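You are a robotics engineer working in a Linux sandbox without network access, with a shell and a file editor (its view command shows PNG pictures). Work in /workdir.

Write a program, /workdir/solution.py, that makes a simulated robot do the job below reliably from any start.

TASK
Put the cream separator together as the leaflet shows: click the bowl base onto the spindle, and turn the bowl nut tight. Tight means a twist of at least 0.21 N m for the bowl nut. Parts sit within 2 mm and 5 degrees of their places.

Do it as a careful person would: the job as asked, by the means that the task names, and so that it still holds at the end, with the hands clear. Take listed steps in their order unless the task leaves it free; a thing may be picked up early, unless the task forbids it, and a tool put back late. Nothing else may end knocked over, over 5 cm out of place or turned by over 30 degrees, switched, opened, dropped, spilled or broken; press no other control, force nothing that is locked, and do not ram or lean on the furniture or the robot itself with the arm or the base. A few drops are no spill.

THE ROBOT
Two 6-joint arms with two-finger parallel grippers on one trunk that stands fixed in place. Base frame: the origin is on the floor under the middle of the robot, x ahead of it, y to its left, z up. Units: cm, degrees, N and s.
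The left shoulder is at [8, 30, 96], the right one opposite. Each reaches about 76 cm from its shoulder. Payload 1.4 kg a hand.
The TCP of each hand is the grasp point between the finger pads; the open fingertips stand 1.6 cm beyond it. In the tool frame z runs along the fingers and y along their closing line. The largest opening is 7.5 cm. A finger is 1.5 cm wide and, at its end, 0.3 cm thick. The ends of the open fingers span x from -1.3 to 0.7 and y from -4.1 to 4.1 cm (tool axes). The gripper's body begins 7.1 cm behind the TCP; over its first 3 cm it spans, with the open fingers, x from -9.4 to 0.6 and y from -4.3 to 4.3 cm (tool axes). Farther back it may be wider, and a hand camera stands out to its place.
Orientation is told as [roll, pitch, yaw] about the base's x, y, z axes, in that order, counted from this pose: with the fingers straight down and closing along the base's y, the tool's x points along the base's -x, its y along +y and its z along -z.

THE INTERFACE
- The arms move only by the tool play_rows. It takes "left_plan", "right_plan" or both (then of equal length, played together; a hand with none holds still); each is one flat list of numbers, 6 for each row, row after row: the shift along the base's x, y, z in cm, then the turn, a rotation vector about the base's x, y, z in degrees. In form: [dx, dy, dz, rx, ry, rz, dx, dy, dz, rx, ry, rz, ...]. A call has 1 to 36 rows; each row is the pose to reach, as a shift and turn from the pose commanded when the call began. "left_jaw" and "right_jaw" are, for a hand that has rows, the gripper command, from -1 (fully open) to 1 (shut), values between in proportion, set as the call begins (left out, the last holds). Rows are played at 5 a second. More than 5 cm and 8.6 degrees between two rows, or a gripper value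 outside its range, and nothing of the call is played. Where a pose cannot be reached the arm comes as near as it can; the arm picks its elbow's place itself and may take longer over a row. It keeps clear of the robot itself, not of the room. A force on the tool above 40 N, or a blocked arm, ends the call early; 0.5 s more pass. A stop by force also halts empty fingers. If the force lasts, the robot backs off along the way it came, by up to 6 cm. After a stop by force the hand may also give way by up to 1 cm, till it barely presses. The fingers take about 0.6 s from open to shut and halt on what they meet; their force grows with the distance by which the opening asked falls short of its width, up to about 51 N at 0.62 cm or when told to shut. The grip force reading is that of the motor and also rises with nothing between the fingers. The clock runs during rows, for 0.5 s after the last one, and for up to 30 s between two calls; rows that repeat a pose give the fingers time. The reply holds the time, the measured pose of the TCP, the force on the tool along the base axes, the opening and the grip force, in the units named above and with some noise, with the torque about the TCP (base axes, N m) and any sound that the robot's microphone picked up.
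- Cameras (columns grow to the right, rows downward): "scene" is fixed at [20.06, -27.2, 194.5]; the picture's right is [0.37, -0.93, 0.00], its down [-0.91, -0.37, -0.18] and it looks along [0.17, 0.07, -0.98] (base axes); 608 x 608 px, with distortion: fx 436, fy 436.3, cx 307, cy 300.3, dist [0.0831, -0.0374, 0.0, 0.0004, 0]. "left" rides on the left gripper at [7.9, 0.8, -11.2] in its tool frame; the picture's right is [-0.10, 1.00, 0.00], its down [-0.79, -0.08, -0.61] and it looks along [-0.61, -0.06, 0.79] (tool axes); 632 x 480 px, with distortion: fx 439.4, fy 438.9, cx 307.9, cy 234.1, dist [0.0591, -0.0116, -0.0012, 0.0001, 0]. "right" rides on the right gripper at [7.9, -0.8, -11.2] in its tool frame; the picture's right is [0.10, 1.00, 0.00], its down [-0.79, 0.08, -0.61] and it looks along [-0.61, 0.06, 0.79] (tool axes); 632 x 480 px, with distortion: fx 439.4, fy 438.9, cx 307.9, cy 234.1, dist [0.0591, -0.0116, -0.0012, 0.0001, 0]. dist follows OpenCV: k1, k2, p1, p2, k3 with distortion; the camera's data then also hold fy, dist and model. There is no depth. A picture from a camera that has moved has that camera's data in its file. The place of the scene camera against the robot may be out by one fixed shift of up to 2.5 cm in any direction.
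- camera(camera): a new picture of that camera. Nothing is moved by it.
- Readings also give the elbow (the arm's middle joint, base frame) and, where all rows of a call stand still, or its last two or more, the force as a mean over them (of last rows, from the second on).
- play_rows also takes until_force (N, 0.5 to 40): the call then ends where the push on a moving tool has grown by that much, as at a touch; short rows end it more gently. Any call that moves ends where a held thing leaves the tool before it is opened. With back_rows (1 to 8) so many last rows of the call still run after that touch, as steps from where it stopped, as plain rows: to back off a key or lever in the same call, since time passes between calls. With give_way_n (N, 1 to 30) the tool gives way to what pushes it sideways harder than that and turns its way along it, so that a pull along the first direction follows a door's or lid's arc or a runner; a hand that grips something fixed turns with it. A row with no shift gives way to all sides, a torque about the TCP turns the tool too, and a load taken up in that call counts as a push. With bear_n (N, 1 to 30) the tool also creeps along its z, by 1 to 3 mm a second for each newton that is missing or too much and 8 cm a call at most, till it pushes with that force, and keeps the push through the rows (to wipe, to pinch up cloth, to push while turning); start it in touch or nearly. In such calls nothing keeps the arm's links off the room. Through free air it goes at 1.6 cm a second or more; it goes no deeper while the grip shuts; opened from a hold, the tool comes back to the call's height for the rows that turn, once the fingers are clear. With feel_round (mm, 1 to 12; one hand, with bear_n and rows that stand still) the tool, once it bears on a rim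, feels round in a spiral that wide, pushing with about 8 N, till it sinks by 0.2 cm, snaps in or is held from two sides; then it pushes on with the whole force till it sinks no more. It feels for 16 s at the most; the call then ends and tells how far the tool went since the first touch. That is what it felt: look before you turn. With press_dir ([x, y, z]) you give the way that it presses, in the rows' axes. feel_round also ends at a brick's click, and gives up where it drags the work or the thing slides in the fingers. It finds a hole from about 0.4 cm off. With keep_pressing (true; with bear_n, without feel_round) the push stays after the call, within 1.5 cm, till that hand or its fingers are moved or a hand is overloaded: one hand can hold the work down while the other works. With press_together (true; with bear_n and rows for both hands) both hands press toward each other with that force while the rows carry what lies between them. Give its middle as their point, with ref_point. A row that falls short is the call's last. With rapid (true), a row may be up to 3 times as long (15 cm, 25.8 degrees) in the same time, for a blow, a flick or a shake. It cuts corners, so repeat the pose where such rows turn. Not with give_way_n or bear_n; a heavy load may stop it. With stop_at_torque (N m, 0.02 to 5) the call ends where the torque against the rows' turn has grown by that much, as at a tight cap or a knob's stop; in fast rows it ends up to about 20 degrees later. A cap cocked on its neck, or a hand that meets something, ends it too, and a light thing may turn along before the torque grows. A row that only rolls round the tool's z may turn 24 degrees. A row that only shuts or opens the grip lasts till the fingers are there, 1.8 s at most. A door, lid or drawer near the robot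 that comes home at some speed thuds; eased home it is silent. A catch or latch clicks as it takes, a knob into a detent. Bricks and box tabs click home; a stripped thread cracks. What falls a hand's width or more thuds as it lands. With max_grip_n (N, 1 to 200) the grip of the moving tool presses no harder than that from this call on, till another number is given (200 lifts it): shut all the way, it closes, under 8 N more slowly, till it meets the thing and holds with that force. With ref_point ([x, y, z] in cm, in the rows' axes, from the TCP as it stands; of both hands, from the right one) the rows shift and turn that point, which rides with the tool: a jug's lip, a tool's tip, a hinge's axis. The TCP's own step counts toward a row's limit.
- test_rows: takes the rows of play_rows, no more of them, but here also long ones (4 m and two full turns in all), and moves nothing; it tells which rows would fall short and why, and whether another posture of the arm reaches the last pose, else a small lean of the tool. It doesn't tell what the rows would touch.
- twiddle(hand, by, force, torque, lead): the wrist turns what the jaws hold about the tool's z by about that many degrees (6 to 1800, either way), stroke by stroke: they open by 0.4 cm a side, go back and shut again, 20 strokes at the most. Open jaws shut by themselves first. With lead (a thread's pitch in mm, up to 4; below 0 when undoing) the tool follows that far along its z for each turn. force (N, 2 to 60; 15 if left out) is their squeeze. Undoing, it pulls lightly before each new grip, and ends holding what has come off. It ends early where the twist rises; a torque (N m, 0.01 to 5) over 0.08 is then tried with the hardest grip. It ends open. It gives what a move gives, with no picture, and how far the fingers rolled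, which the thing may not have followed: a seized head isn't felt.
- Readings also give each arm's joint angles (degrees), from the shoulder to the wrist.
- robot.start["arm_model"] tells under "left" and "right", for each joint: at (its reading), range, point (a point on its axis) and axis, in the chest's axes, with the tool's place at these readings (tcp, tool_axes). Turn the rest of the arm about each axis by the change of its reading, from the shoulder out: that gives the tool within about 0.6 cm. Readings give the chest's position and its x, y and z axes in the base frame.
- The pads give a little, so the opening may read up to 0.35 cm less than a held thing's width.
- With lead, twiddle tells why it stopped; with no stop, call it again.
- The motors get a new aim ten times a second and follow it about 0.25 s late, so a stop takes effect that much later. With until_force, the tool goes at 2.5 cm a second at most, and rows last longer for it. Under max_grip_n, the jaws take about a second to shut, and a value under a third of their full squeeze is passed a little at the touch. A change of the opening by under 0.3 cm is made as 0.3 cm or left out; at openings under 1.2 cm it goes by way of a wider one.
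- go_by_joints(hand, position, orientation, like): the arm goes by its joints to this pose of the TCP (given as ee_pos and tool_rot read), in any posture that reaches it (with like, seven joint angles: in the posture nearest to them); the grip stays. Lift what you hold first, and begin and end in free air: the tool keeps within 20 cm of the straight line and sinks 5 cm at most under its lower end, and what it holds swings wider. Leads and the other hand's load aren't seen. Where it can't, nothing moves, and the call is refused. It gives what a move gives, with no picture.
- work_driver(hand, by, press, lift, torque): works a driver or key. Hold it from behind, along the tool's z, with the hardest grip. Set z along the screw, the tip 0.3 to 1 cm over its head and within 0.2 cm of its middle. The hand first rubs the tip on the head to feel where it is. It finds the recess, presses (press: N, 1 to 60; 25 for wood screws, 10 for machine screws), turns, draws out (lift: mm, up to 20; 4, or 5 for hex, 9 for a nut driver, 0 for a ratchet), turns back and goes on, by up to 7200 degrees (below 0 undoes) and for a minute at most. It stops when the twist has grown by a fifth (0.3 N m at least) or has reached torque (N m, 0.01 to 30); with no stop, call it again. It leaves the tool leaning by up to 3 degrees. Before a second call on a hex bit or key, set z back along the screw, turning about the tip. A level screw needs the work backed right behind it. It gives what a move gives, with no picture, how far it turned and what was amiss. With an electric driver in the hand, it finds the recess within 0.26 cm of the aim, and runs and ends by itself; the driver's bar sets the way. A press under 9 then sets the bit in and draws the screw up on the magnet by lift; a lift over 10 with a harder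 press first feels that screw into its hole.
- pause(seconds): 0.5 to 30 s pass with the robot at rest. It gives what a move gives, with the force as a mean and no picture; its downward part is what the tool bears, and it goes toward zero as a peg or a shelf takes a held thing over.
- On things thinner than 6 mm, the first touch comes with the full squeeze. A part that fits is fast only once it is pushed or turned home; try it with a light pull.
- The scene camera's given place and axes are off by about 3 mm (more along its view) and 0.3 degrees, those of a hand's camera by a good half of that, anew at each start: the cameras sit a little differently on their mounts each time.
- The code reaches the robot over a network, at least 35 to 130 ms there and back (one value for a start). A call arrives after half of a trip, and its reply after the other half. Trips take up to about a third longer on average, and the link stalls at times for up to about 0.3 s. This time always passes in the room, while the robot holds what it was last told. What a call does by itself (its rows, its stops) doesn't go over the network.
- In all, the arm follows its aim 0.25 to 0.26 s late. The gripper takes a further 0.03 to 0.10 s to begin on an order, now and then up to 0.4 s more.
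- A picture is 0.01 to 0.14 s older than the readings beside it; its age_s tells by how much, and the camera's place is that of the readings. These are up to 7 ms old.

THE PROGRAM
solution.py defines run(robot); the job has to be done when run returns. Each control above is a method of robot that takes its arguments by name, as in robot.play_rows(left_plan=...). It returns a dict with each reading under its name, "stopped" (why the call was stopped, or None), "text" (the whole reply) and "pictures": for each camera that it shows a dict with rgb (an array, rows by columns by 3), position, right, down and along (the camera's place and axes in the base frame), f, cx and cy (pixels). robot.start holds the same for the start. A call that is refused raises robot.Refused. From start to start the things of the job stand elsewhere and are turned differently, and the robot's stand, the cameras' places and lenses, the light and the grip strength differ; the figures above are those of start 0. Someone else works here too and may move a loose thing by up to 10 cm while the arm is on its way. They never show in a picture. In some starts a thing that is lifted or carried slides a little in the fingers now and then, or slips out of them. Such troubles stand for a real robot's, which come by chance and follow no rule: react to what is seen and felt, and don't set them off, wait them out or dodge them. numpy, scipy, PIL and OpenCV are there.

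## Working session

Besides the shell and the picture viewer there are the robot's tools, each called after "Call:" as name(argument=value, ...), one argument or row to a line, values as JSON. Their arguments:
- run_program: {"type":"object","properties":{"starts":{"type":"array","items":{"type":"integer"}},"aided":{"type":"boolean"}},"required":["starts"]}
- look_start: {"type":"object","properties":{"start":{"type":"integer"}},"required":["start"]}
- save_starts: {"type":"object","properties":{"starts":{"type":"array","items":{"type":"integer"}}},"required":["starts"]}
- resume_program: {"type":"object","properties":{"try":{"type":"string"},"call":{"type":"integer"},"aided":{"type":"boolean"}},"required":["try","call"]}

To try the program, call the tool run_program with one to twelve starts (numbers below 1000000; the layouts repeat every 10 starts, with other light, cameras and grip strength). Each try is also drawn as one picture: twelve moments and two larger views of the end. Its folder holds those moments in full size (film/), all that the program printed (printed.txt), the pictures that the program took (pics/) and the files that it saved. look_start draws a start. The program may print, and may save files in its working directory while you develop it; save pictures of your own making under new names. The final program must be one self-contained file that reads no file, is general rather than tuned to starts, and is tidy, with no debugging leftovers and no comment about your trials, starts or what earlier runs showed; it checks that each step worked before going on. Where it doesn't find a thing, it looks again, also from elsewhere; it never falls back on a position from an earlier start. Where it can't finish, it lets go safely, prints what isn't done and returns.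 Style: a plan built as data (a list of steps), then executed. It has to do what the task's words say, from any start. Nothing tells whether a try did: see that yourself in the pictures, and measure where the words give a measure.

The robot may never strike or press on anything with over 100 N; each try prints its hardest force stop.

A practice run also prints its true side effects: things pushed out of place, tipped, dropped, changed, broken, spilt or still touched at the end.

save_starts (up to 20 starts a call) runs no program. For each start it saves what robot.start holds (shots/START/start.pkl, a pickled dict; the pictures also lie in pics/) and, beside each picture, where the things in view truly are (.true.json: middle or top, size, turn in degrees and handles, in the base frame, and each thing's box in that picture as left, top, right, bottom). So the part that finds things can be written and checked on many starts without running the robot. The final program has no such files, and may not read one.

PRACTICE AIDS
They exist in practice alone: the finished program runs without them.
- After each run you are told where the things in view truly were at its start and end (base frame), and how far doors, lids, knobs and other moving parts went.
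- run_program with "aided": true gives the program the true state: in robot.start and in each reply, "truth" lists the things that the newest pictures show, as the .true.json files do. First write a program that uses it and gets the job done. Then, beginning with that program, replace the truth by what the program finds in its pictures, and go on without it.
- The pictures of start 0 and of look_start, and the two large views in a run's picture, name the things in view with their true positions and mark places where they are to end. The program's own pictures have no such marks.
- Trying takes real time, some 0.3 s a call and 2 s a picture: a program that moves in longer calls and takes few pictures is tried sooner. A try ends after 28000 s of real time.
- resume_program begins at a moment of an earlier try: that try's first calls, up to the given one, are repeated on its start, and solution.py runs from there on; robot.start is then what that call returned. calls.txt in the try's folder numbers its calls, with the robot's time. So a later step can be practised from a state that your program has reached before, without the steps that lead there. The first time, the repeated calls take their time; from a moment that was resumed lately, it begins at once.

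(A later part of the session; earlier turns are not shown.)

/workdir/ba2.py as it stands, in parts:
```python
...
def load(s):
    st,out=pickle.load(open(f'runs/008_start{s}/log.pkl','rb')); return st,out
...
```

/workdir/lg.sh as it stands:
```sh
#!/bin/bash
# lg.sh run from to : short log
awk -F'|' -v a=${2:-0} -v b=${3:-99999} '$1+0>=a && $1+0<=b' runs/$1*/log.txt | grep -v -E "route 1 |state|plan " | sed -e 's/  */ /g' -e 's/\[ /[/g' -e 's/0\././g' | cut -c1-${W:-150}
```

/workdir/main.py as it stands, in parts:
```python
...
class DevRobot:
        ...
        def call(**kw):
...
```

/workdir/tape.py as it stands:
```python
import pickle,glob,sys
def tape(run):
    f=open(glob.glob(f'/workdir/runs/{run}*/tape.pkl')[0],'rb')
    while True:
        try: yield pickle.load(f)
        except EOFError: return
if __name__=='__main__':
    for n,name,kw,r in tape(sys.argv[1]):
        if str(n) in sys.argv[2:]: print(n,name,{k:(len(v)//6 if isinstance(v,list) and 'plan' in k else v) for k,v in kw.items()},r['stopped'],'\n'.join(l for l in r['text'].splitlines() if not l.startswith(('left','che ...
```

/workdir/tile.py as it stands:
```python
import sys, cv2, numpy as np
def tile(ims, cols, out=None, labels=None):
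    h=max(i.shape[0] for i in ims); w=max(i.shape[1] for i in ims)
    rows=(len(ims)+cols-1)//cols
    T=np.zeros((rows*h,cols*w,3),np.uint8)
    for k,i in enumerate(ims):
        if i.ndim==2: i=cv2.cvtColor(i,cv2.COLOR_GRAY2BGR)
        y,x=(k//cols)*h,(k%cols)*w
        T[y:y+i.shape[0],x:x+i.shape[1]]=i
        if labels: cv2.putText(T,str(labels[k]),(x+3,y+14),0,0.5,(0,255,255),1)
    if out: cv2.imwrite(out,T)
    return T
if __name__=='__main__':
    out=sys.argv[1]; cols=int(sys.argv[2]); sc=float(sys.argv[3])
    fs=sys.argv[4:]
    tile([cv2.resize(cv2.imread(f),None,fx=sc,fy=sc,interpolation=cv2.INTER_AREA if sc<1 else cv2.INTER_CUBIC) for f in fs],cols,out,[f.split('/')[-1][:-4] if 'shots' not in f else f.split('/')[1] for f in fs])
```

Call:
run_program(
  starts=[42,41,44],
)

```text
start 42: the program ran to its end; ended at 1025 s after 452 calls; force stops 0; side effects: sep nut is still touched; picture: runs/021_start42/film.png
truly, at the start (base frame, cm): bowl seal middle [43.5, -38.0, 76.2], turned -90.0 degrees; milk distributor middle [48.2, -12.0, 76.7], turned -88.0 degrees; cone disc middle [42.5, 23.4, 76.7], turned -89.0 degrees; cone disc middle [42.7, 15.2, 76.7], turned -89.0 degrees; cone disc middle [42.9, 7.0, 76.7], turned -89.0 degrees; cone disc middle [43.1, -1.2, 76.7], turned -89.0 degrees; cone disc middle [50.7, 23.6, 76.7], turned -89.0 degrees; cone disc middle [50.9, 15.4, 76.7], turned -89.0 degrees; cone disc middle [51.1, 7.2, 76.7], turned -89.0 degrees; top disc middle [51.3, -1.0, 77.6], turned -89.0 degrees; bowl hood middle [43.2, -48.2, 77.6], turned -121.0 degrees; bowl guard middle [54.4, -28.1, 76.7], turned -98.0 degrees; skim spout middle [67.4, 6.5, 75.2], turned 73.0 degrees; cream spout middle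 [70.6, -29.3, 75.2], turned -73.0 degrees; float chamber middle [57.5, -41.5, 76.2], turned -90.0 degrees; milk float middle [54.0, -57.5, 75.0], turned -101.0 degrees
truly, at the end (base frame, cm): bowl seal middle [58.5, -13.0, 83.6], turned -26.0 degrees; milk distributor middle [58.5, -13.0, 86.6], turned -87.0 degrees; cone disc middle [58.6, -13.0, 87.0], turned -128.0 degrees; cone disc middle [58.5, -13.0, 85.7], turned -115.0 degrees; cone disc middle [58.5, -13.0, 85.4], turned -115.0 degrees; cone disc middle [58.5, -13.0, 85.0], turned -114.0 degrees; cone disc middle [58.6, -13.0, 87.4], turned -135.0 degrees; cone disc middle [58.5, -13.0, 86.6], turned -128.0 degrees; cone disc middle [58.5, -13.0, 86.1], turned -88.0 degrees; top disc middle [58.6, -13.0, 88.6], turned -100.0 degrees; bowl hood middle [58.5, -13.0, 87.7], turned -71.0 degrees; bowl guard middle [54.4, -28.1, 76.7], turned -98.0 degrees; skim spout middle [67.4, 6.5, 75.2], turned 73.0 degrees; cream spout middle [70.6, -29.3, 75.2], turned -73.0 degrees; float chamber middle [57.5, -41.5, 76.2], turned -90.0 degrees; milk float middle [54.0, -57.5, 75.0], turned -101.0 degrees
g.site is seat else "rest")(leg)
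    ~~~~~~~~~~~~~~~~~~~~~~~~~~~~~~~~~~~~~~~~~~~~~~~~~~~~~~~~~~^^^^^
  File "solution.py", line 1638, in screw
    raise Trouble("not yet")
<run_path>.Trouble: not yet

real 1159 calls 452 pics 119

start 41: the program ran to its end; ended at 703 s after 303 calls; force stops 0; side effects: sep disc5 is still touched; picture: runs/021_start41/film.png
truly, at the start (base frame, cm): bowl seal middle [42.1, -37.8, 76.2], turned -77.0 degrees; milk distributor middle [40.1, -20.8, 76.7], turned -85.0 degrees; cone disc middle [43.0, 26.0, 76.7], turned -90.0 degrees; cone disc middle [43.0, 17.8, 76.7], turned -90.0 degrees; cone disc middle [43.1, 9.6, 76.7], turned -90.0 degrees; cone disc middle [43.2, 1.4, 76.7], turned -90.0 degrees; cone disc middle [51.2, 26.1, 76.7], turned -90.0 degrees; cone disc middle [51.2, 17.9, 76.7], turned -90.0 degrees; cone disc middle [51.3, 9.7, 76.7], turned -90.0 degrees; top disc middle [51.4, 1.5, 77.6], turned -90.0 degrees; bowl hood middle [40.1, -48.2, 77.6], turned -91.0 degrees; bowl guard middle [54.6, -28.4, 76.7], turned -85.0 degrees; skim spout middle [66.7, 3.8, 75.2], turned 60.0 degrees; cream spout middle [74.5, -29.0, 75.2], turned -62.0 degrees; float chamber middle [54.6, -41.7, 76.2], turned -90.0 degrees; milk float middle [60.0, -54.9, 75.0], turned -101.0 degrees
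truly, at the end (base frame, cm): bowl seal middle [58.4, -13.0, 83.2], turned -22.0 degrees; milk distributor middle [58.4, -13.0, 86.6], turned -86.0 degrees; cone disc middle [58.4, -13.0, 87.0], turned -129.0 degrees; cone disc middle [58.4, -13.0, 86.2], turned -119.0 degrees; cone disc middle [58.4, -13.0, 85.4], turned -115.0 degrees; cone disc middle [58.4, -13.0, 85.0], turned -111.0 degrees; cone disc middle [42.7, 1.0, 78.9], turned -129.0 degrees; cone disc middle [58.4, -13.0, 86.6], turned -88.0 degrees; cone disc middle [58.4, -13.0, 85.8], turned -87.0 degrees; top disc middle [51.2, 1.3, 77.6], turned -89.0 degrees; bowl hood middle [40.1, -48.2, 77.6], turned -91.0 degrees; bowl guard middle [54.6, -28.4, 76.7], turned -85.0 degrees; skim spout middle [66.7, 3.8, 75.2], turned 60.0 degrees; cream spout middle [74.5, -29.0, 75.2], turned -62.0 degrees; float chamber middle [54.6, -41.7, 76.2], turned -90.0 degrees; milk float middle [60.0, -54.9, 75.0], turned -101.0 degrees
^^^^^^^^^^^^^^^^^^^^^^^^^^
  File "solution.py", line 1505, in aim
    raise Trouble("the hand does not come to rest over its place")
<run_path>.Trouble: the hand does not come to rest over its place

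real 798 calls 303 pics 85

start 44: the program ran to its end; ended at 592 s after 258 calls; force stops 0; side effects: none; picture: runs/021_start44/film.png
truly, at the start (base frame, cm): bowl seal middle [42.9, -39.1, 76.2], turned -99.0 degrees; milk distributor middle [40.1, -19.0, 76.7], turned -84.0 degrees; cone disc middle [42.2, 23.8, 76.7], turned -89.0 degrees; cone disc middle [42.3, 15.6, 76.7], turned -89.0 degrees; cone disc middle [42.4, 7.4, 76.7], turned -89.0 degrees; cone disc middle [42.5, -0.8, 76.7], turned -89.0 degrees; cone disc middle [50.4, 23.9, 76.7], turned -89.0 degrees; cone disc middle [50.5, 15.7, 76.7], turned -89.0 degrees; cone disc middle [50.6, 7.5, 76.7], turned -89.0 degrees; top disc middle [50.7, -0.7, 77.6], turned -89.0 degrees; bowl hood middle [40.7, -49.3, 77.6], turned -90.0 degrees; bowl guard middle [54.0, -27.3, 76.7], turned -94.0 degrees; skim spout middle [65.0, 5.7, 75.2], turned 74.0 degrees; cream spout middle [73.3, -33.9, 75.2], turned -89.0 degrees; float chamber middle [54.0, -41.8, 76.2], turned -92.0 degrees; milk float middle [55.8, -52.3, 75.0], turned -105.0 degrees
truly, at the end (base frame, cm): bowl seal middle [58.5, -13.0, 83.2], turned -39.0 degrees; milk distributor middle [58.5, -13.0, 86.6], turned -85.0 degrees; cone disc middle [58.6, -12.9, 87.0], turned -130.0 degrees; cone disc middle [58.6, -13.0, 86.2], turned -117.0 degrees; cone disc middle [58.6, -13.0, 85.4], turned -116.0 degrees; cone disc middle [58.5, -13.0, 85.0], turned -115.0 degrees; cone disc middle [50.3, 23.7, 76.7], turned -89.0 degrees; cone disc middle [58.6, -12.9, 86.6], turned -129.0 degrees; cone disc middle [58.6, -13.0, 85.8], turned -88.0 degrees; top disc middle [50.6, -0.9, 77.6], turned -89.0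 degrees; bowl hood middle [40.7, -49.3, 77.6], turned -90.0 degrees; bowl guard middle [54.0, -27.3, 76.7], turned -94.0 degrees; skim spout middle [65.0, 5.7, 75.2], turned 74.0 degrees; cream spout middle [73.3, -33.9, 75.2], turned -89.0 degrees; float chamber middle [54.0, -41.8, 76.2], turned -92.0 degrees; milk float middle [55.8, -52.3, 75.0], turned -105.0 degrees
.look(arm))
    ~~~~~^^^^^^^^^^^^^^^^^^^^^^^
  File "solution.py", line 1527, in check
    raise Trouble(f"the {thing.kind} is not where it was")
<run_path>.Trouble: the cone disc is not where it was

real 669 calls 258 pics 77
```

```bash
cd /workdir; for r in 021_start42 021_start41 021_start44; do echo $r; ./lg.sh $r | grep -E "LEG|lowered|p[0-9]+ left |STOP|SHORT|Trouble|press|HEARD"; done
```

```text
021_start42
24|p11 LEG bowl base right 30 0 swing -3.1 1.8 to [58.69 -12.68 82.24]
50|p17 lowered [.03 -.03 .07] .22
51|p17 HEARD ['heard: snap']
51|p17 press 20 [.01 -.12 . -.06 -.31 -.01] [-3.0, 1.2, 2.4]
54|p18 left .69 [-.01 -.02 -.04] .73 [-.01 -. -.02 .22 -.15 . ]
54|p18 LEG bowl seal right 55 1 swing -38.5 1.82 to [58.64 -12.7 82.98]
78|p24 lowered [-.07 .07 1.27] .14
81|p25 left .44 [-.01 .03 .43] .48 [.01 .05 .43 .61 -.02 . ]
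94|p29 left .34 [-.02 .06 .4 ] .37 [-.01 .07 .42 -.48 .47 . ]
101|p31 left .31 [. -. -.] .28 [.02 .04 -.02 .35 -.98 . ]
101|p31 LEG milk distributor right 40 0 swing -3.43 1.83 to [58.64 -12.71 83.92]
120|p36 lowered [.01 .02 -. ] .22
123|p37 left .77 [.02 .01 .05] .8 [.01 . .09 .27 -.48 -. ]
123|p37 LEG cone disc right 45 0 swing 1.98 1.84 to [58.66 -12.72 84.37]
145|p43 lowered [.36 .01 .55] 1.96
148|p44 left .62 [-.03 -.01 -.02] .67 [-.06 -. .05 1.03 -1.34 -. ]
148|p44 LEG cone disc right 45 0 swing 4.92 1.82 to [58.66 -12.7 84.78]
172|p50 lowered [.29 .05 .75] 3.5
175|p51 left .76 [-.01 .03 .01] .79 [-.02 .03 .01 .25 .55 -. ]
175|p51 LEG cone disc right 45 0 swing -.53 1.81 to [58.66 -12.69 85.2 ]
194|p56 lowered [.26 .02 .37] 1.53
197|p57 left .59 [-.01 .02 -.04] .7 [-.01 .02 -.03 .52 -1.16 . ]
197|p57 LEG cone disc right 40 0 swing -19.23 1.81 to [58.67 -12.69 85.61]
221|p63 lowered [.25 .05 -.08] .34
224|p64 left .64 [-.01 .02 -.04] .68 [.01 .03 -.03 .72 -.62 -. ]
224|p64 LEG cone disc right 40 0 swing 14.83 1.8 to [58.67 -12.68 86.03]
252|p71 lowered [.09 .05 -.13] 1.86
255|p72 left .8 [-.01 -.02 -.01] .83 [-.01 -.01 .01 .73 -.12 -. ]
255|p72 LEG cone disc right 40 0 swing 4.54 1.79 to [58.68 -12.66 86.44]
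305|p82 lowered [.24 .05 .17] 2.25
308|p83 left .73 [-. -. -.03] .85 [-.01 .01 -.03 1.3 .58 . ]
308|p83 LEG cone disc left 40 0 swing -2.19 -.67 to [43.48 -.73 76.1 ]
342|p90 lowered [.13 .01 -.04] 1.82
345|p91 left .79 [-.01 .02 . ] .83 [-.01 .02 .01 -.2 -.12 -. ]
345|p91 LEG cone disc right 40 0 swing 2.14 1.9 to [58.78 -12.74 86.86]
365|p97 lowered [.27 .05 .62] 2.3
368|p98 left .57 [.01 -. .02] .63 [-. -.01 .06 1.37 -.65 . ]
368|p98 LEG top disc right 40 0 swing -2.5 1.9 to [58.77 -12.74 87.28]
391|p104 lowered [.04 -.01 -.07] .56
394|p105 left .61 [.03 -. .02] .77 [.03 .02 .14 .77 .04 -. ]
394|p105 LEG bowl hood right 45 0 swing -4.44 1.9 to [58.78 -12.74 83.37]
421|p112 lowered [.13 .03 .81] .11
424|p113 left None [. . .] .91 [.04 -.07 .91 -.12 .46 -. ]
424|p113 LEG bowl nut right 40 0 swing -.7 1.9 to [58.78 -12.74 9.57]
452|p119 lowered [.02 -.01 1.86] .35
 raise Trouble("not yet")
<run_path>.Trouble: not yet
021_start41
24|p11 LEG bowl base right 30 0 swing -2.09 2.29 to [58.22 -13.32 82.24]
49|p17 lowered [-.08 -.03 .22] .72
50|p17 press 20 [-.11 -.11 .24 -.05 .39 -.11] [3.5, 1.0, -.3]
51|p17 HEARD ['heard: snap']
51|p17 press 28 [-.22 .09 .05 -.28 .53 .01] [-1.7, -.4, -1.2]
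54|p18 left .88 [-.02 -.01 -.03] .89 [-.01 -.01 -.02 .09 -.21 . ]
54|p18 LEG bowl seal right 55 1 swing -27.81 2.29 to [58.21 -13.33 82.98]
80|p25 lowered [-.05 .14 1.26] .24
83|p26 left .95 [-.04 -. .48] .95 [-.07 -. .49 .31 .08 . ]
95|p29 left .88 [-.02 .01 .08] .86 [-.05 -. .07 .29 .44 -. ]
95|p29 LEG milk distributor right 35 0 swing 5.1 2.28 to [58.18 -13.33 83.92]
114|p35 lowered [.08 -.03 -.04] .25
117|p36 left .83 [.01 -.04 .04] .85 [-.02 -.05 .08 .1 -.2 . ]
117|p36 LEG cone disc right 45 0 swing -.15 2.29 to [58.2 -13.34 84.37]
138|p42 lowered [.32 -.04 .61] 1.12
141|p43 left .64 [-.01 -.04 -.01] .76 [.02 -.04 .02 -.1 -.3 -. ]
141|p43 LEG cone disc right 45 0 swing 3.35 2.3 to [58.19 -13.35 84.78]
162|p48 lowered [.33 .02 .52] 3.23
165|p49 left .61 [-.03 -.05 -.04] .87 [.01 -.04 .03 -1.2 .67 -. ]
165|p49 LEG cone disc right 40 0 swing -2.69 2.31 to [58.18 -13.35 85.2 ]
187|p55 lowered [.29 . .25] 1.0
190|p56 left .63 [.03 -. -. ] .91 [.05 -. -.01 -.48 1.41 -. ]
190|p56 LEG cone disc right 45 0 swing -1.76 2.3 to [58.18 -13.35 85.61]
207|p61 lowered [.24 .02 -.14] .54
210|p62 left .91 [.01 .02 -.03] .93 [.02 .03 -.05 -.07 .34 -. ]
210|p62 LEG cone disc right 45 0 swing -26.16 2.31 to [58.18 -13.35 86.03]
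234|p68 lowered [.38 .04 .47] 2.59
237|p69 left .9 [.01 .01 -.04] .92 [.01 .02 -.06 -.02 .51 -. ]
237|p69 LEG cone disc right 45 0 swing 4.0 2.3 to [58.18 -13.35 86.44]
267|p76 lowered [.09 .04 -.07] .63
270|p77 left .88 [-.04 .02 -.02] .89 [-.06 .02 -.01 -.04 -.07 -. ]
270|p77 LEG cone disc left 40 0 swing 4.84 -2.41 to [43.07 1.46 76.1 ]
 raise Trouble("the hand does not come to rest over its place")
<run_path>.Trouble: the hand does not come to rest over its place
021_start44
24|p11 LEG bowl base right 30 0 swing -3.71 1.03 to [58.36 -11.98 82.24]
47|p18 lowered [-.1 -.02 .19] .75
48|p18 HEARD ['heard: snap']
48|p18 press 20 [-.14 -.16 .13 -.27 1.09 -.17] [.3, .2, 3.9]
51|p19 left .69 [-.02 -.04 -.04] .74 [-.02 -.03 .03 .34 -.55 . ]
51|p19 LEG bowl seal right 55 1 swing -27.57 1.15 to [58.41 -12.1 82.98]
83|p27 lowered [.06 -.01 1.34] .8
86|p28 left .53 [.01 -.02 .5 ] .51 [.04 -.01 .48 .07 -.61 . ]
99|p31 left .9 [-. -.02 .06] .9 [-.01 -.03 .07 .04 -.02 . ]
99|p31 LEG milk distributor right 35 0 swing 1.17 1.17 to [58.4 -12.12 83.92]
116|p36 lowered [.11 .05 -.03] .77
119|p37 left .81 [-. .01 .04] .84 [-.03 . .09 .24 -.22 -. ]
119|p37 LEG cone disc right 45 0 swing .67 1.19 to [58.4 -12.14 84.37]
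141|p43 lowered [.25 .01 .64] 1.5
144|p44 left .62 [-.02 . -.03] .72 [.01 .02 . -.13 -1.27 . ]
144|p44 LEG cone disc right 45 0 swing 3.88 1.2 to [58.4 -12.15 84.78]
158|p48 lowered [.23 .04 .47] 1.59
161|p49 left .6 [.01 . -. ] .86 [.03 .01 .03 -.65 1.43 . ]
161|p49 LEG cone disc right 40 0 swing -2.3 1.2 to [58.41 -12.15 85.2 ]
183|p55 lowered [.17 -.02 .18] 1.56
186|p56 left .62 [.02 -.04 -.03] .85 [.04 -.03 -.03 .01 .81 . ]
186|p56 LEG cone disc right 45 0 swing -1.55 1.2 to [58.42 -12.14 85.61]
205|p62 lowered [.25 .03 .45] 1.58
208|p63 left .58 [-.03 .03 -.04] .74 [.01 .04 -.05 -.14 -1.42 . ]
208|p63 LEG cone disc right 40 0 swing 14.02 1.21 to [58.43 -12.15 86.03]
232|p69 lowered [.12 .03 -.07] .97
235|p70 left .88 [.03 .03 .02] .9 [.04 .04 -. .32 .81 . ]
235|p70 LEG cone disc right 40 0 swing 3.44 1.2 to [58.43 -12.14 86.44]
251|p75 lowered [.19 .02 .77] 1.39
254|p76 left .83 [-.01 .04 -.02] .86 [-.01 .04 -.04 -.9 .47 -. ]
254|p76 LEG cone disc right 40 0 swing 3.48 1.21 to [58.43 -12.14 86.86]
 raise Trouble(f"the {thing.kind} is not where it was")
<run_path>.Trouble: the cone disc is not where it was
```

```bash
cd /workdir && ./lg.sh 021_start42 78 101 | grep -v settle; python3 tile.py v/t.jpg 3 0.5 runs/021_start42/dev/02[4-9].jpg runs/021_start42/dev/03[01].jpg runs/021_start42/dev/036.jpg
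```

```text
78|p24 look right jump [.03 .04 .03 .02 -.02 .03] tank61 base77 skim64 unit71
78|p24 load .8 moved [.03 -. -.07 .16 .25 -.01] tilt .14 opening .4
78|p24 brink [-.07 .07 -.03]
78|p24 trim [-.07 .07 -.03] err [-.04 .01 -.35 .5 .05 -.26]
78|p24 lowered [-.07 .07 1.27] .14
81|p25 look right jump [-.05 .07 -.05 .03 . .04] seal43 tank52 base63 skim52 unit48
81|p25 left .44 [-.01 .03 .43] .48 [.01 .05 .43 .61 -.02 . ]
83|p25 route 3 .06
86|p26 look right jump [.02 -.02 .02 .04 -.05 -.01] crea87 seal37 base61 skim67 unit45
86|p26 aim 0 .27
88|p27 look right jump [.02 -.01 .01 -. -.01 -.01] crea86 seal44 base72 skim61 unit51
88|p27 aim 1 .17
90|p28 look right jump [.01 -.02 -. . .02 -.03] crea85 seal37 base72 skim68 unit52
90|p28 aim 2 .12
94|p29 look right jump [-. -.05 -.06 .01 .04 -.05] crea84 seal33 base79 skim65 unit58
94|p29 left .34 [-.02 .06 .4 ] .37 [-.01 .07 .42 -.48 .47 . ]
97|p30 look right jump [-. .03 .04 .05 -.04 .03] crea5 seal35 base53 skim58 unit41
97|p30 aim 0 .08
101|p31 look right jump [. -.08 -.06 -.01 .05 -.09] crea86 seal30 base74 skim64 unit59
101|p31 left .31 [. -. -.] .28 [.02 .04 -.02 .35 -.98 . ]
101|p31 LEG milk distributor right 40 0 swing -3.43 1.83 to [58.64 -12.71 83.92]
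```

View /workdir/v/t.jpg

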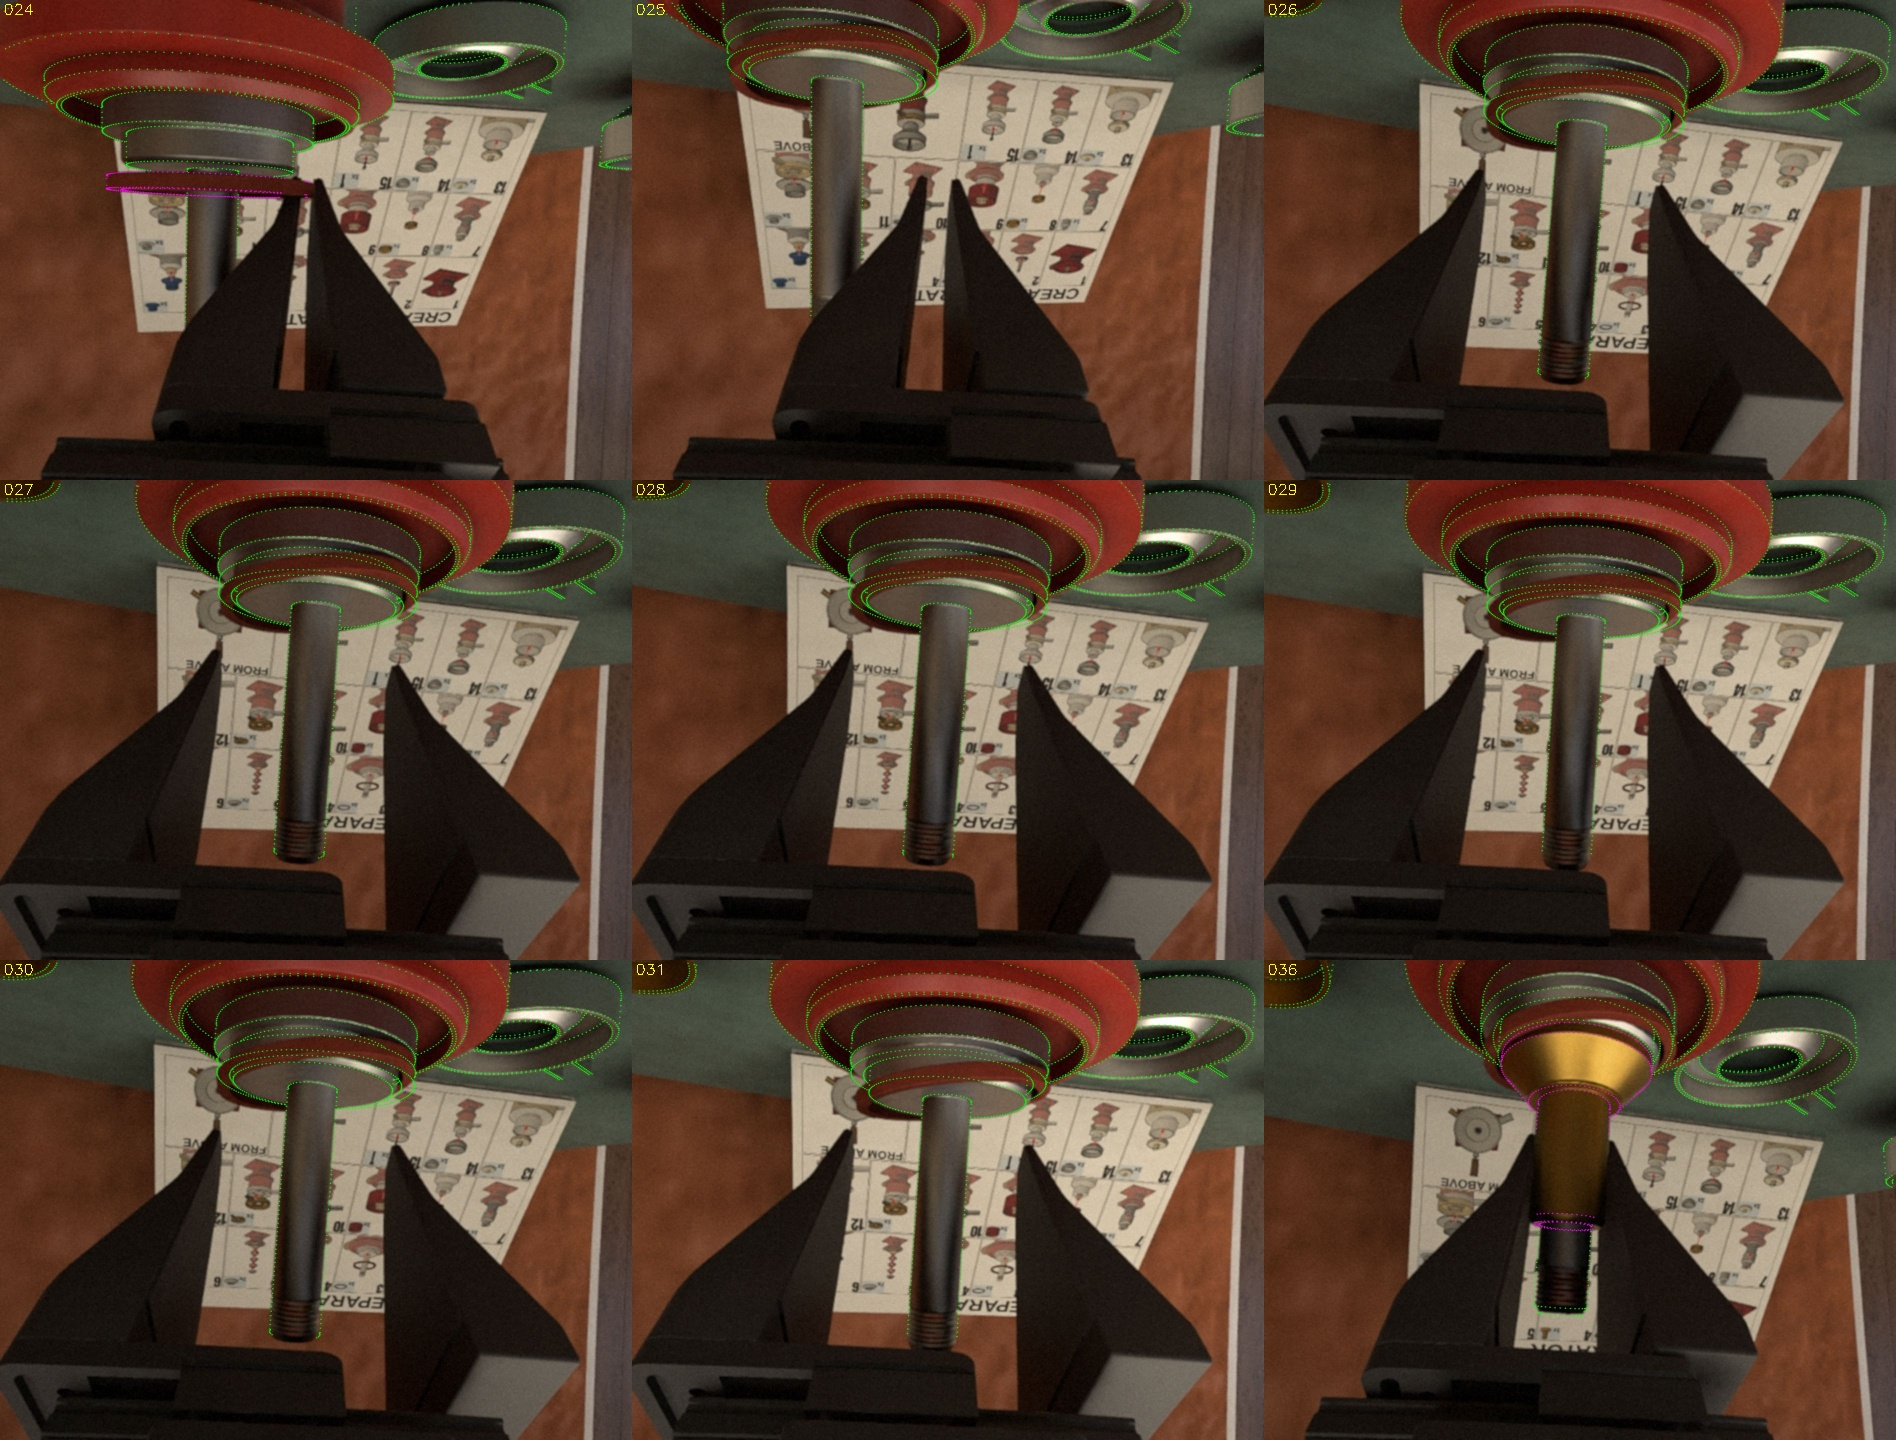

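```bash
cd /workdir && cat > crops.py <<'E'
import sys,cv2,numpy as np
from tape import tape
from tile import tile
# crops.py RUN x0 y0 w h scale cols call... (picture turned upright; coordinates in the upright picture)
run=sys.argv[1]; x,y,w,h=map(int,sys.argv[2:6]); sc=float(sys.argv[6]); cols=int(sys.argv[7]); calls=list(map(int,sys.argv[8:]))
ims={}
for c,n,kw,r in tape(run):
    if n=='camera' and c in calls:
        im=r['pictures'][kw['camera']]['rgb'][...,::-1]
        if kw['camera']!='scene': im=im[::-1,::-1]
        im=np.clip(255*(im/255.)**0.75,0,255).astype(np.uint8)
        ims[c]=cv2.resize(np.ascontiguousarray(im[y:y+h,x:x+w]),None,fx=sc,fy=sc,interpolation=cv2.INTER_CUBIC)
tile(list(ims.values()),cols,'v/t.jpg',list(ims))
E
python3 crops.py 021_start42 190 260 380 200 2.3 2 78 81 86 94 97 101
```

```text
(no output)
```

View /workdir/v/t.jpg

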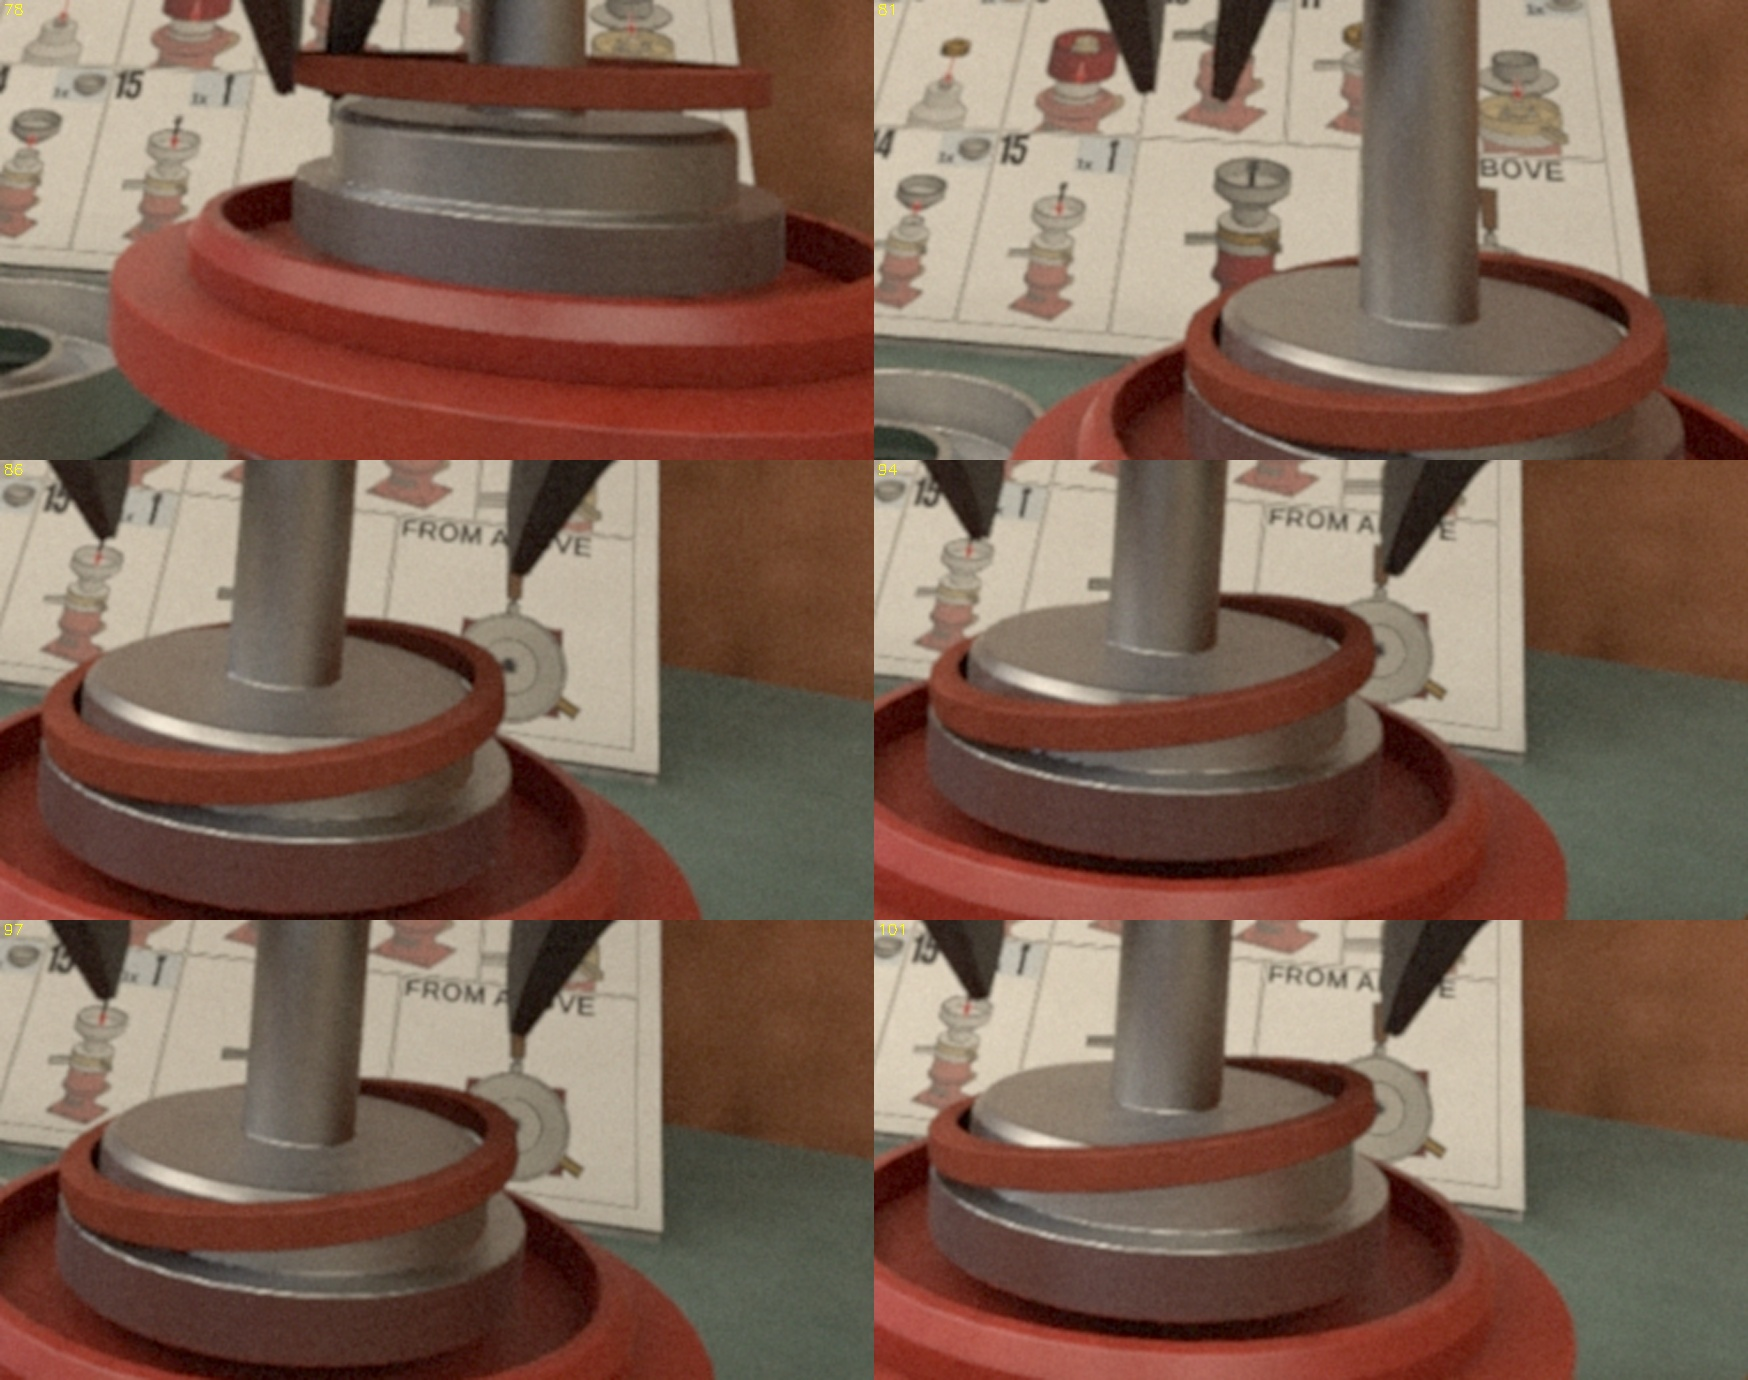

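```bash
cd /workdir && W=170 ./lg.sh 021_start41 270 310 | head -64;  W=170 ./lg.sh 021_start44 250 310 | head -12; ls runs/021_start44/dev | tail -2; python3 tile.py v/t.jpg 2 0.7 runs/021_start44/dev/077.jpg runs/021_start41/dev/085.jpg
```

```text
270|p77 look right jump [.02 -.03 -.07 -.04 .11 -.08] dist52 disc49 crea77 disc84 disc83 disc84 disc59 disc88 seal62 unit44 base50 tank63 skim59
270|p77 left .88 [-.04 .02 -.02] .89 [-.06 .02 -.01 -.04 -.07 -. ]
270|p77 LEG cone disc left 40 0 swing 4.84 -2.41 to [43.07 1.46 76.1 ]
271|p77 route 4 .14
274|p77 settle [-.04 -.07 -.1 ] err [-.09 -.13 -.02 .05 .08 .28] bias [. . . . . .]
275|p77 nudged skim spout [-.03 .34 -. -. . -.06] .54 .73
275|p78 look left jump [.2 .17 .22 .14 -.32 -.11] peg50 disc86 peg100 tank65 skim73
275|p78 aim 0 .36
276|p78 settle [-.09 -.03 -.07] err [-.03 .01 -.17 .07 .16 .32] bias [. . . . . .]
277|p78 settle [-.02 -.09 -.05] err [-.2 -.13 .19 -.29 -.29 -.17] bias [-.02 .01 -.14 .05 .12 .25]
278|p78 settle [.04 .03 .06] err [.05 -. .26 -.37 .02 -. ] bias [-.14 -.07 -.02 -.12 -.05 .16]
279|p79 look left jump [-.01 .05 .01 -. . .05] peg59 disc81 peg96 tank63 skim71
279|p79 aim 1 .04
280|p79 trim [. .08 -.01] err [.06 -.06 .2 -.32 .07 .06]
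282|p79 shut [.01 .08 -.08] 4.92 15.0
284|p80 look left jump [-. -.02 -.02 .01 -. -.02] peg66 peg54 tank71 skim70
284|p80 load .73 moved [.01 .01 .2 -.16 .5 .14] tilt .73 opening 4.92
284|p80 route 2 .0
286|p80 settle [.05 .06 .04] err [.16 .02 .13 -.24 .16 -.13] bias [-.14 -.07 -.02 -.12 -.05 .16]
287|p81 look left jump [-.26 .12 .03 -.13 .09 -.13] top85 dist61 disc64 peg23 disc47 peg25 disc34 disc64 peg38 guar80 seal70 stan72 unit80 base74 skim56 cham68
287|p81 load .91 moved [-.03 .01 .08 . .24 -.01] tilt .6 opening 4.92
287|p81 aim 0 .3
288|p81 settle [.14 .11 .03] err [.18 -.05 .26 -.31 -.08 -.02] bias [-.14 -.07 -.02 -.12 -.05 .16]
289|p81 settle [-.11 .03 -.06] err [. .02 -.08 -.16 .13 .01] bias [-. -.11 .19 -.37 -.12 .14]
290|p81 settle [-.05 .07 -.09] err [.16 -.04 -.11 .02 .35 .02] bias [-. -.1 .14 -.47 -.04 .14]
291|p81 settle [-. -.06 -.05] err [-.08 -.07 -.16 .44 -.08 -.07] bias [.06 -.11 .1 -.46 .1 .15]
292|p82 look left jump [.01 .05 .02 -.01 .04 .06] top84 dist53 disc55 peg23 disc47 peg21 disc30 disc43 disc55 peg39 guar84 seal87 stan84 unit84 base71 skim56 cham72
292|p82 load .89 moved [-.03 .01 .03 -.12 -.34 .09] tilt .5 opening 4.92
292|p82 aim 1 .31
293|p82 settle [-.04 -.12 -.13] err [-.18 -.21 -.08 .41 -.15 -.17] bias [.06 -.11 .1 -.46 .1 .15]
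294|p82 settle [-.02 .13 .11] err [.17 .28 -.1 -.29 .2 .07] bias [-.09 -.28 .04 -.13 -.02 .02]
295|p82 settle [-.07 -.07 -.06] err [-.22 -.05 -.11 .19 -.28 .07] bias [.02 -.11 -.03 -.3 .1 .06]
296|p82 settle [.1 .06 .12] err [.18 .13 .05 -.09 .18 .14] bias [-.07 -.13 -.07 -.23 -.02 .08]
297|p82 settle [-.04 -. -. ] err [-.02 .08 -.22 .26 .03 -.07] bias [-.01 -.09 -.05 -.26 .05 .13]
298|p83 look left jump [-.03 .01 -.01 . -. -.07] top80 dist55 nut66 disc51 peg32 disc50 peg45 disc38 disc62 peg58 guar86 seal91 stan84 unit81 base62 skim53 cham66
298|p83 load .88 moved [-.02 -. .02 .06 -.17 -.04] tilt .34 opening 4.92
298|p83 aim 2 .23
299|p83 settle [.04 -. -.03] err [.08 -.07 -.01 .15 .15 . ] bias [-.01 -.09 -.05 -.26 .05 .13]
300|p84 look left jump [. .01 .02 -.01 .02 -.02] top82 dist61 nut61 disc61 peg39 disc49 peg45 disc21 disc57 peg54 guar87 seal88 stan81 unit82 base76 skim61 cham64
300|p84 load .91 moved [-.01 -. .01 . .03 . ] tilt .2 opening 4.92
300|p84 aim 3 .22
301|p84 settle [.06 .13 .08] err [.23 .14 .03 -.23 .22 .2 ] bias [-.01 -.09 -.05 -.26 .05 .13]
302|p84 settle [-.01 -.07 -.11] err [-.17 -.16 -.16 .49 -.29 -.1 ] bias [.18 .02 -.03 -.44 .22 .3 ]
303|p85 look left jump [-. .02 -.01 . .02 .02] top83 dist50 nut76 disc53 peg37 disc43 peg36 disc32 disc51 peg60 guar89 seal90 stan90 unit79 base68 skim56 cham64
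303|p85 load .89 moved [-.01 . .01 -.03 -.08 .02] tilt .27 opening 4.92
303|p85 aim 4 .33
303|p85 Traceback (most recent call last):
250|p74 lower [.14 .01 .74] [-2.0, -.8, 4.3]
251|p75 look right jump [-.02 .04 .03 . -.03 . ] dist69 disc80 disc73 disc81 disc57 skim65 seal83 unit57 base73 disc74
251|p75 load .88 moved [-.02 -.01 .01 .21 -.71 -.16] tilt 1.39 opening 4.93
251|p75 lowered [.19 .02 .77] 1.39
254|p76 look right jump [-.01 -.03 -.11 -.03 .02 -.04] dist66 disc77 disc59 disc66 disc80 skim63 seal76 unit64 base67 disc82 disc61
254|p76 left .83 [-.01 .04 -.02] .86 [-.01 .04 -.04 -.9 .47 -. ]
254|p76 LEG cone disc right 40 0 swing 3.48 1.21 to [58.43 -12.14 86.86]
255|p76 route 3 .1
257|p76 settle [.18 .1 .34] err [.08 .16 .21 .15 -. .13] bias [-.06 -.06 .1 -.22 -.16 .01]
258|p76 picture not matched disc2 peg27 tank79 peg26
258|p77 look right jump [. . . -. . -.] 
258|p77 Traceback (most recent call last):
076.jpg
077.jpg
```

View /workdir/v/t.jpg

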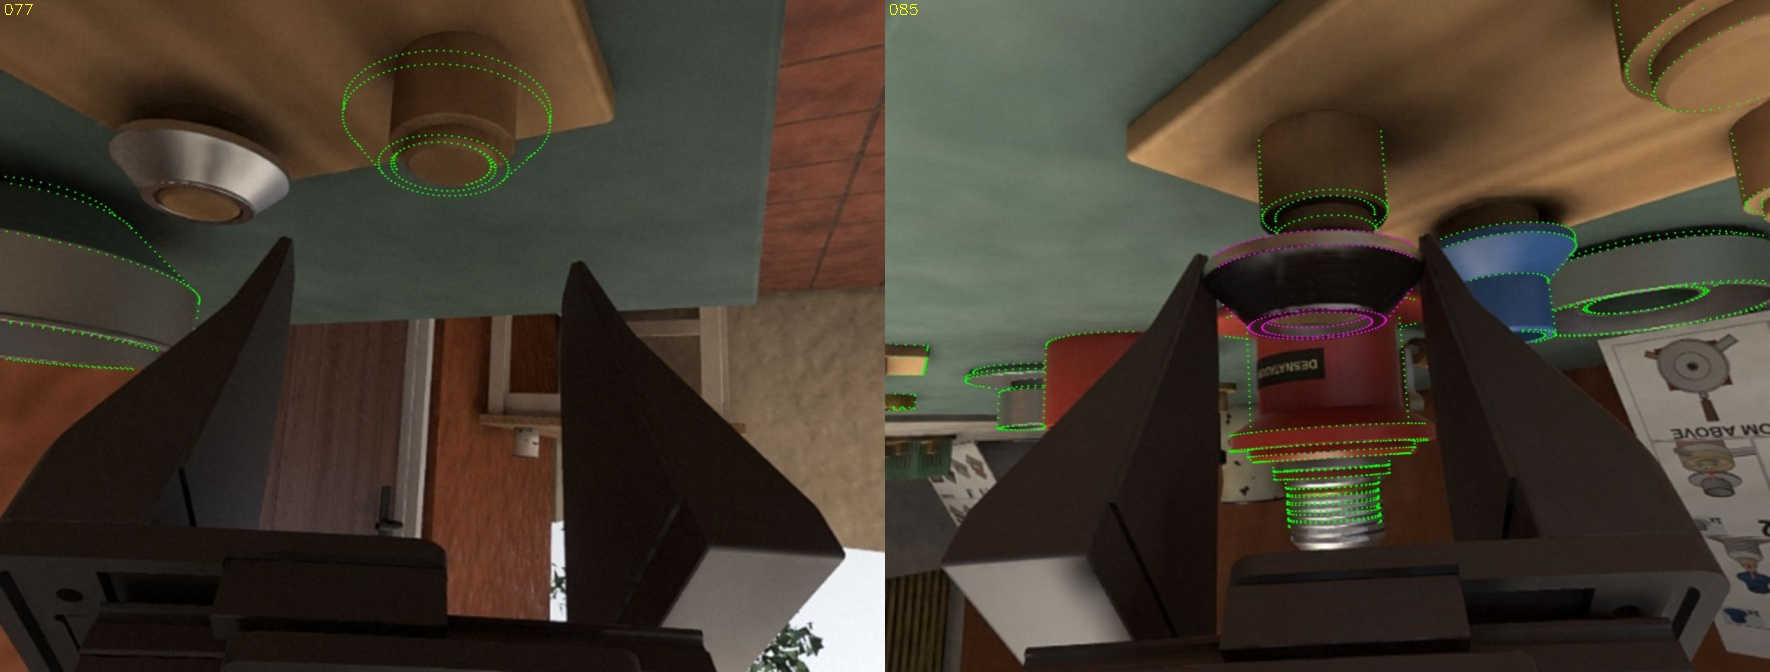

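```bash
cd /workdir && cat > poses.py <<'E'
import pickle,glob,numpy as np
np.set_printoptions(precision=2,suppress=True,linewidth=200)
def poses(run):
    f=open(glob.glob(f'/workdir/runs/{run}*/poses.pkl')[0],'rb')
    while True:
        try: yield pickle.load(f)
        except EOFError: return
E
python3 - <<'E'
from poses import *
for c,n,cam,_,things,arms in poses('021_start41'):
    if n>=74:
        print(n,[p[:3,3] for k,p,f in things if k=='peg' and np.hypot(p[0,3]-43,p[1,3]-1.4)<2], arms[1][1][:3,3])
for c,n,cam,_,things,arms in poses('021_start44'):
    if n in (1,2,3,11,76):
        print(n,[p[:3,3] for k,p,f in things if k=='cone disc' and not f])
E
./lg.sh 021_start44 0 24 | cut -c1-200 | head -20;  python3 tile.py v/t.jpg 2 0.7 runs/021_start44/dev/001.jpg runs/021_start44/dev/002.jpg
```

```text
74 [array([43.08,  1.46, 74.01])] [ 14.05  56.03 103.98]
75 [array([43.08,  1.46, 74.01])] [ 14.05  56.04 103.98]
76 [array([43.07,  1.46, 74.01])] [ 14.05  56.04 103.98]
77 [array([43.07,  1.46, 74.01])] [ 14.05  56.04 103.98]
78 [array([43.17,  1.26, 74.01])] [51.11 26.04 80.79]
79 [array([43.18,  1.24, 74.01])] [50.85 25.8  80.7 ]
80 [array([43.12,  1.28, 74.01])] [50.71 25.82 80.55]
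81 [array([43.05,  1.14, 74.01])] [42.39  1.54 79.33]
82 [array([43.05,  1.13, 74.01])] [42.43  1.23 79.28]
83 [array([43.  ,  1.09, 74.02])] [42.37  1.33 79.3 ]
84 [array([42.98,  1.08, 74.02])] [42.39  1.28 79.3 ]
85 [array([42.97,  1.07, 74.02])] [42.29  1.2  79.22]
1 [array([43.08,  8.59, 76.1 ]), array([51.21,  8.85, 76.1 ]), array([42.97, 16.73, 76.1 ]), array([51.25, 16.81, 76.1 ]), array([43.45, 24.86, 76.1 ]), array([43.25, 24.87, 76.1 ]), array([43.21,  0.42, 76.1 ])]
2 [array([43.  ,  8.56, 76.1 ]), array([51.2 ,  8.61, 76.1 ]), array([42.95, 16.76, 76.1 ]), array([51.11, 16.81, 76.1 ]), array([42.9 , 24.91, 76.1 ]), array([42.9 , 24.91, 76.1 ]), array([42.98,  0.25, 76.1 ])]
3 [array([43.06,  8.51, 76.1 ]), array([51.26,  8.74, 76.1 ]), array([42.95, 16.68, 76.1 ]), array([51.1 , 16.79, 76.1 ]), array([42.84, 24.81, 76.1 ]), array([42.84, 24.81, 76.1 ]), array([42.95,  0.19, 76.1 ])]
11 [array([42.27,  8.02, 76.1 ]), array([50.46,  8.15, 76.1 ]), array([42.17, 16.19, 76.11]), array([50.33, 16.3 , 76.1 ]), array([42.04, 24.35, 76.1 ]), array([42.04, 24.35, 76.1 ]), array([42.4 , -0.14, 76.1 ])]
76 [array([42.05, 24.46, 76.1 ])]
5|p1 nudged cone disc [.18 .2 . -. -. . ] .37 .77
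5|p1 nudged cone disc [.24 .13 . -. . . ] .32 .77
5|p2 look left jump [.56 1.3 .14 2.31 -.44 1.1 ] top81 disc77 disc72 disc76 peg28 disc58 disc90 peg77 skim71 tank61 unit35 disc90 peg76
7|p2 nudged top disc [.06 .15 -. . -. -. ] .34 .78
7|p2 nudged cone disc [.02 .11 . -. -. -. ] .34 .84
7|p3 look left jump [-.37 -.08 -.28 .04 .31 .61] top78 disc84 peg90 crea73 skim69 tank52 unit57
9|p4 look left jump [-.46 .19 .06 .52 -.07 .29] dist80 top89 disc75 peg71 disc59 disc75 disc63 disc70 skim74 tank78 unit37 base48 disc69 disc75
11|p5 look left jump [-.12 -.11 .11 -.11 .03 .11] dist70 top87 crea65 skim73 seal81 stan90 guar87 unit49 base66 cham65
13|p6 look left jump [-.04 -.02 -.01 .22 -.05 -.07] dist72 disc79 disc60 disc77 disc57 skim66 guar94 unit52 base56 disc65
16|p7 look right jump [-.06 .19 -.35 .43 2.12 1.24] top82 disc66 disc62 disc72 disc69 disc63 skim39 unit23 disc63 disc74
18|p7 nudged milk tank [.14 -.02 . . -. . ] .5 .68
18|p8 look right jump [-.31 .17 .07 -.01 .66 .38] top75 disc79 disc72 disc86 disc74 skim71 tank68 unit25
20|p9 look right jump [-.33 .12 .23 .7 .04 -.03] dist79 top82 disc72 crea71 seal87 stan82 guar95 unit45 base73 disc77 cham76
22|p10 look right jump [-.01 .07 .17 -.12 -.15 .16] stop87 hold89 crea76 floa77 guar82 unit0 cham82
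24|p11 look right jump [-.05 -.1 -.01 .06 .05 -.11] nut84 stop90 hold90 crea71 floa69 seal84 stan83 guar98 base77 hood74 cham73
24|p11 milk distributor [4.1 -18.35 74.01] -.0
24|p11 bowl nut [47.12 -6.21 74. ] .0
24|p11 top disc [5.56 -.02 76.09] .0
24|p11 peg [5.59 .06 73.99] .0
24|p11 tank stopper [68.19 -54.64 74.67] .0
```

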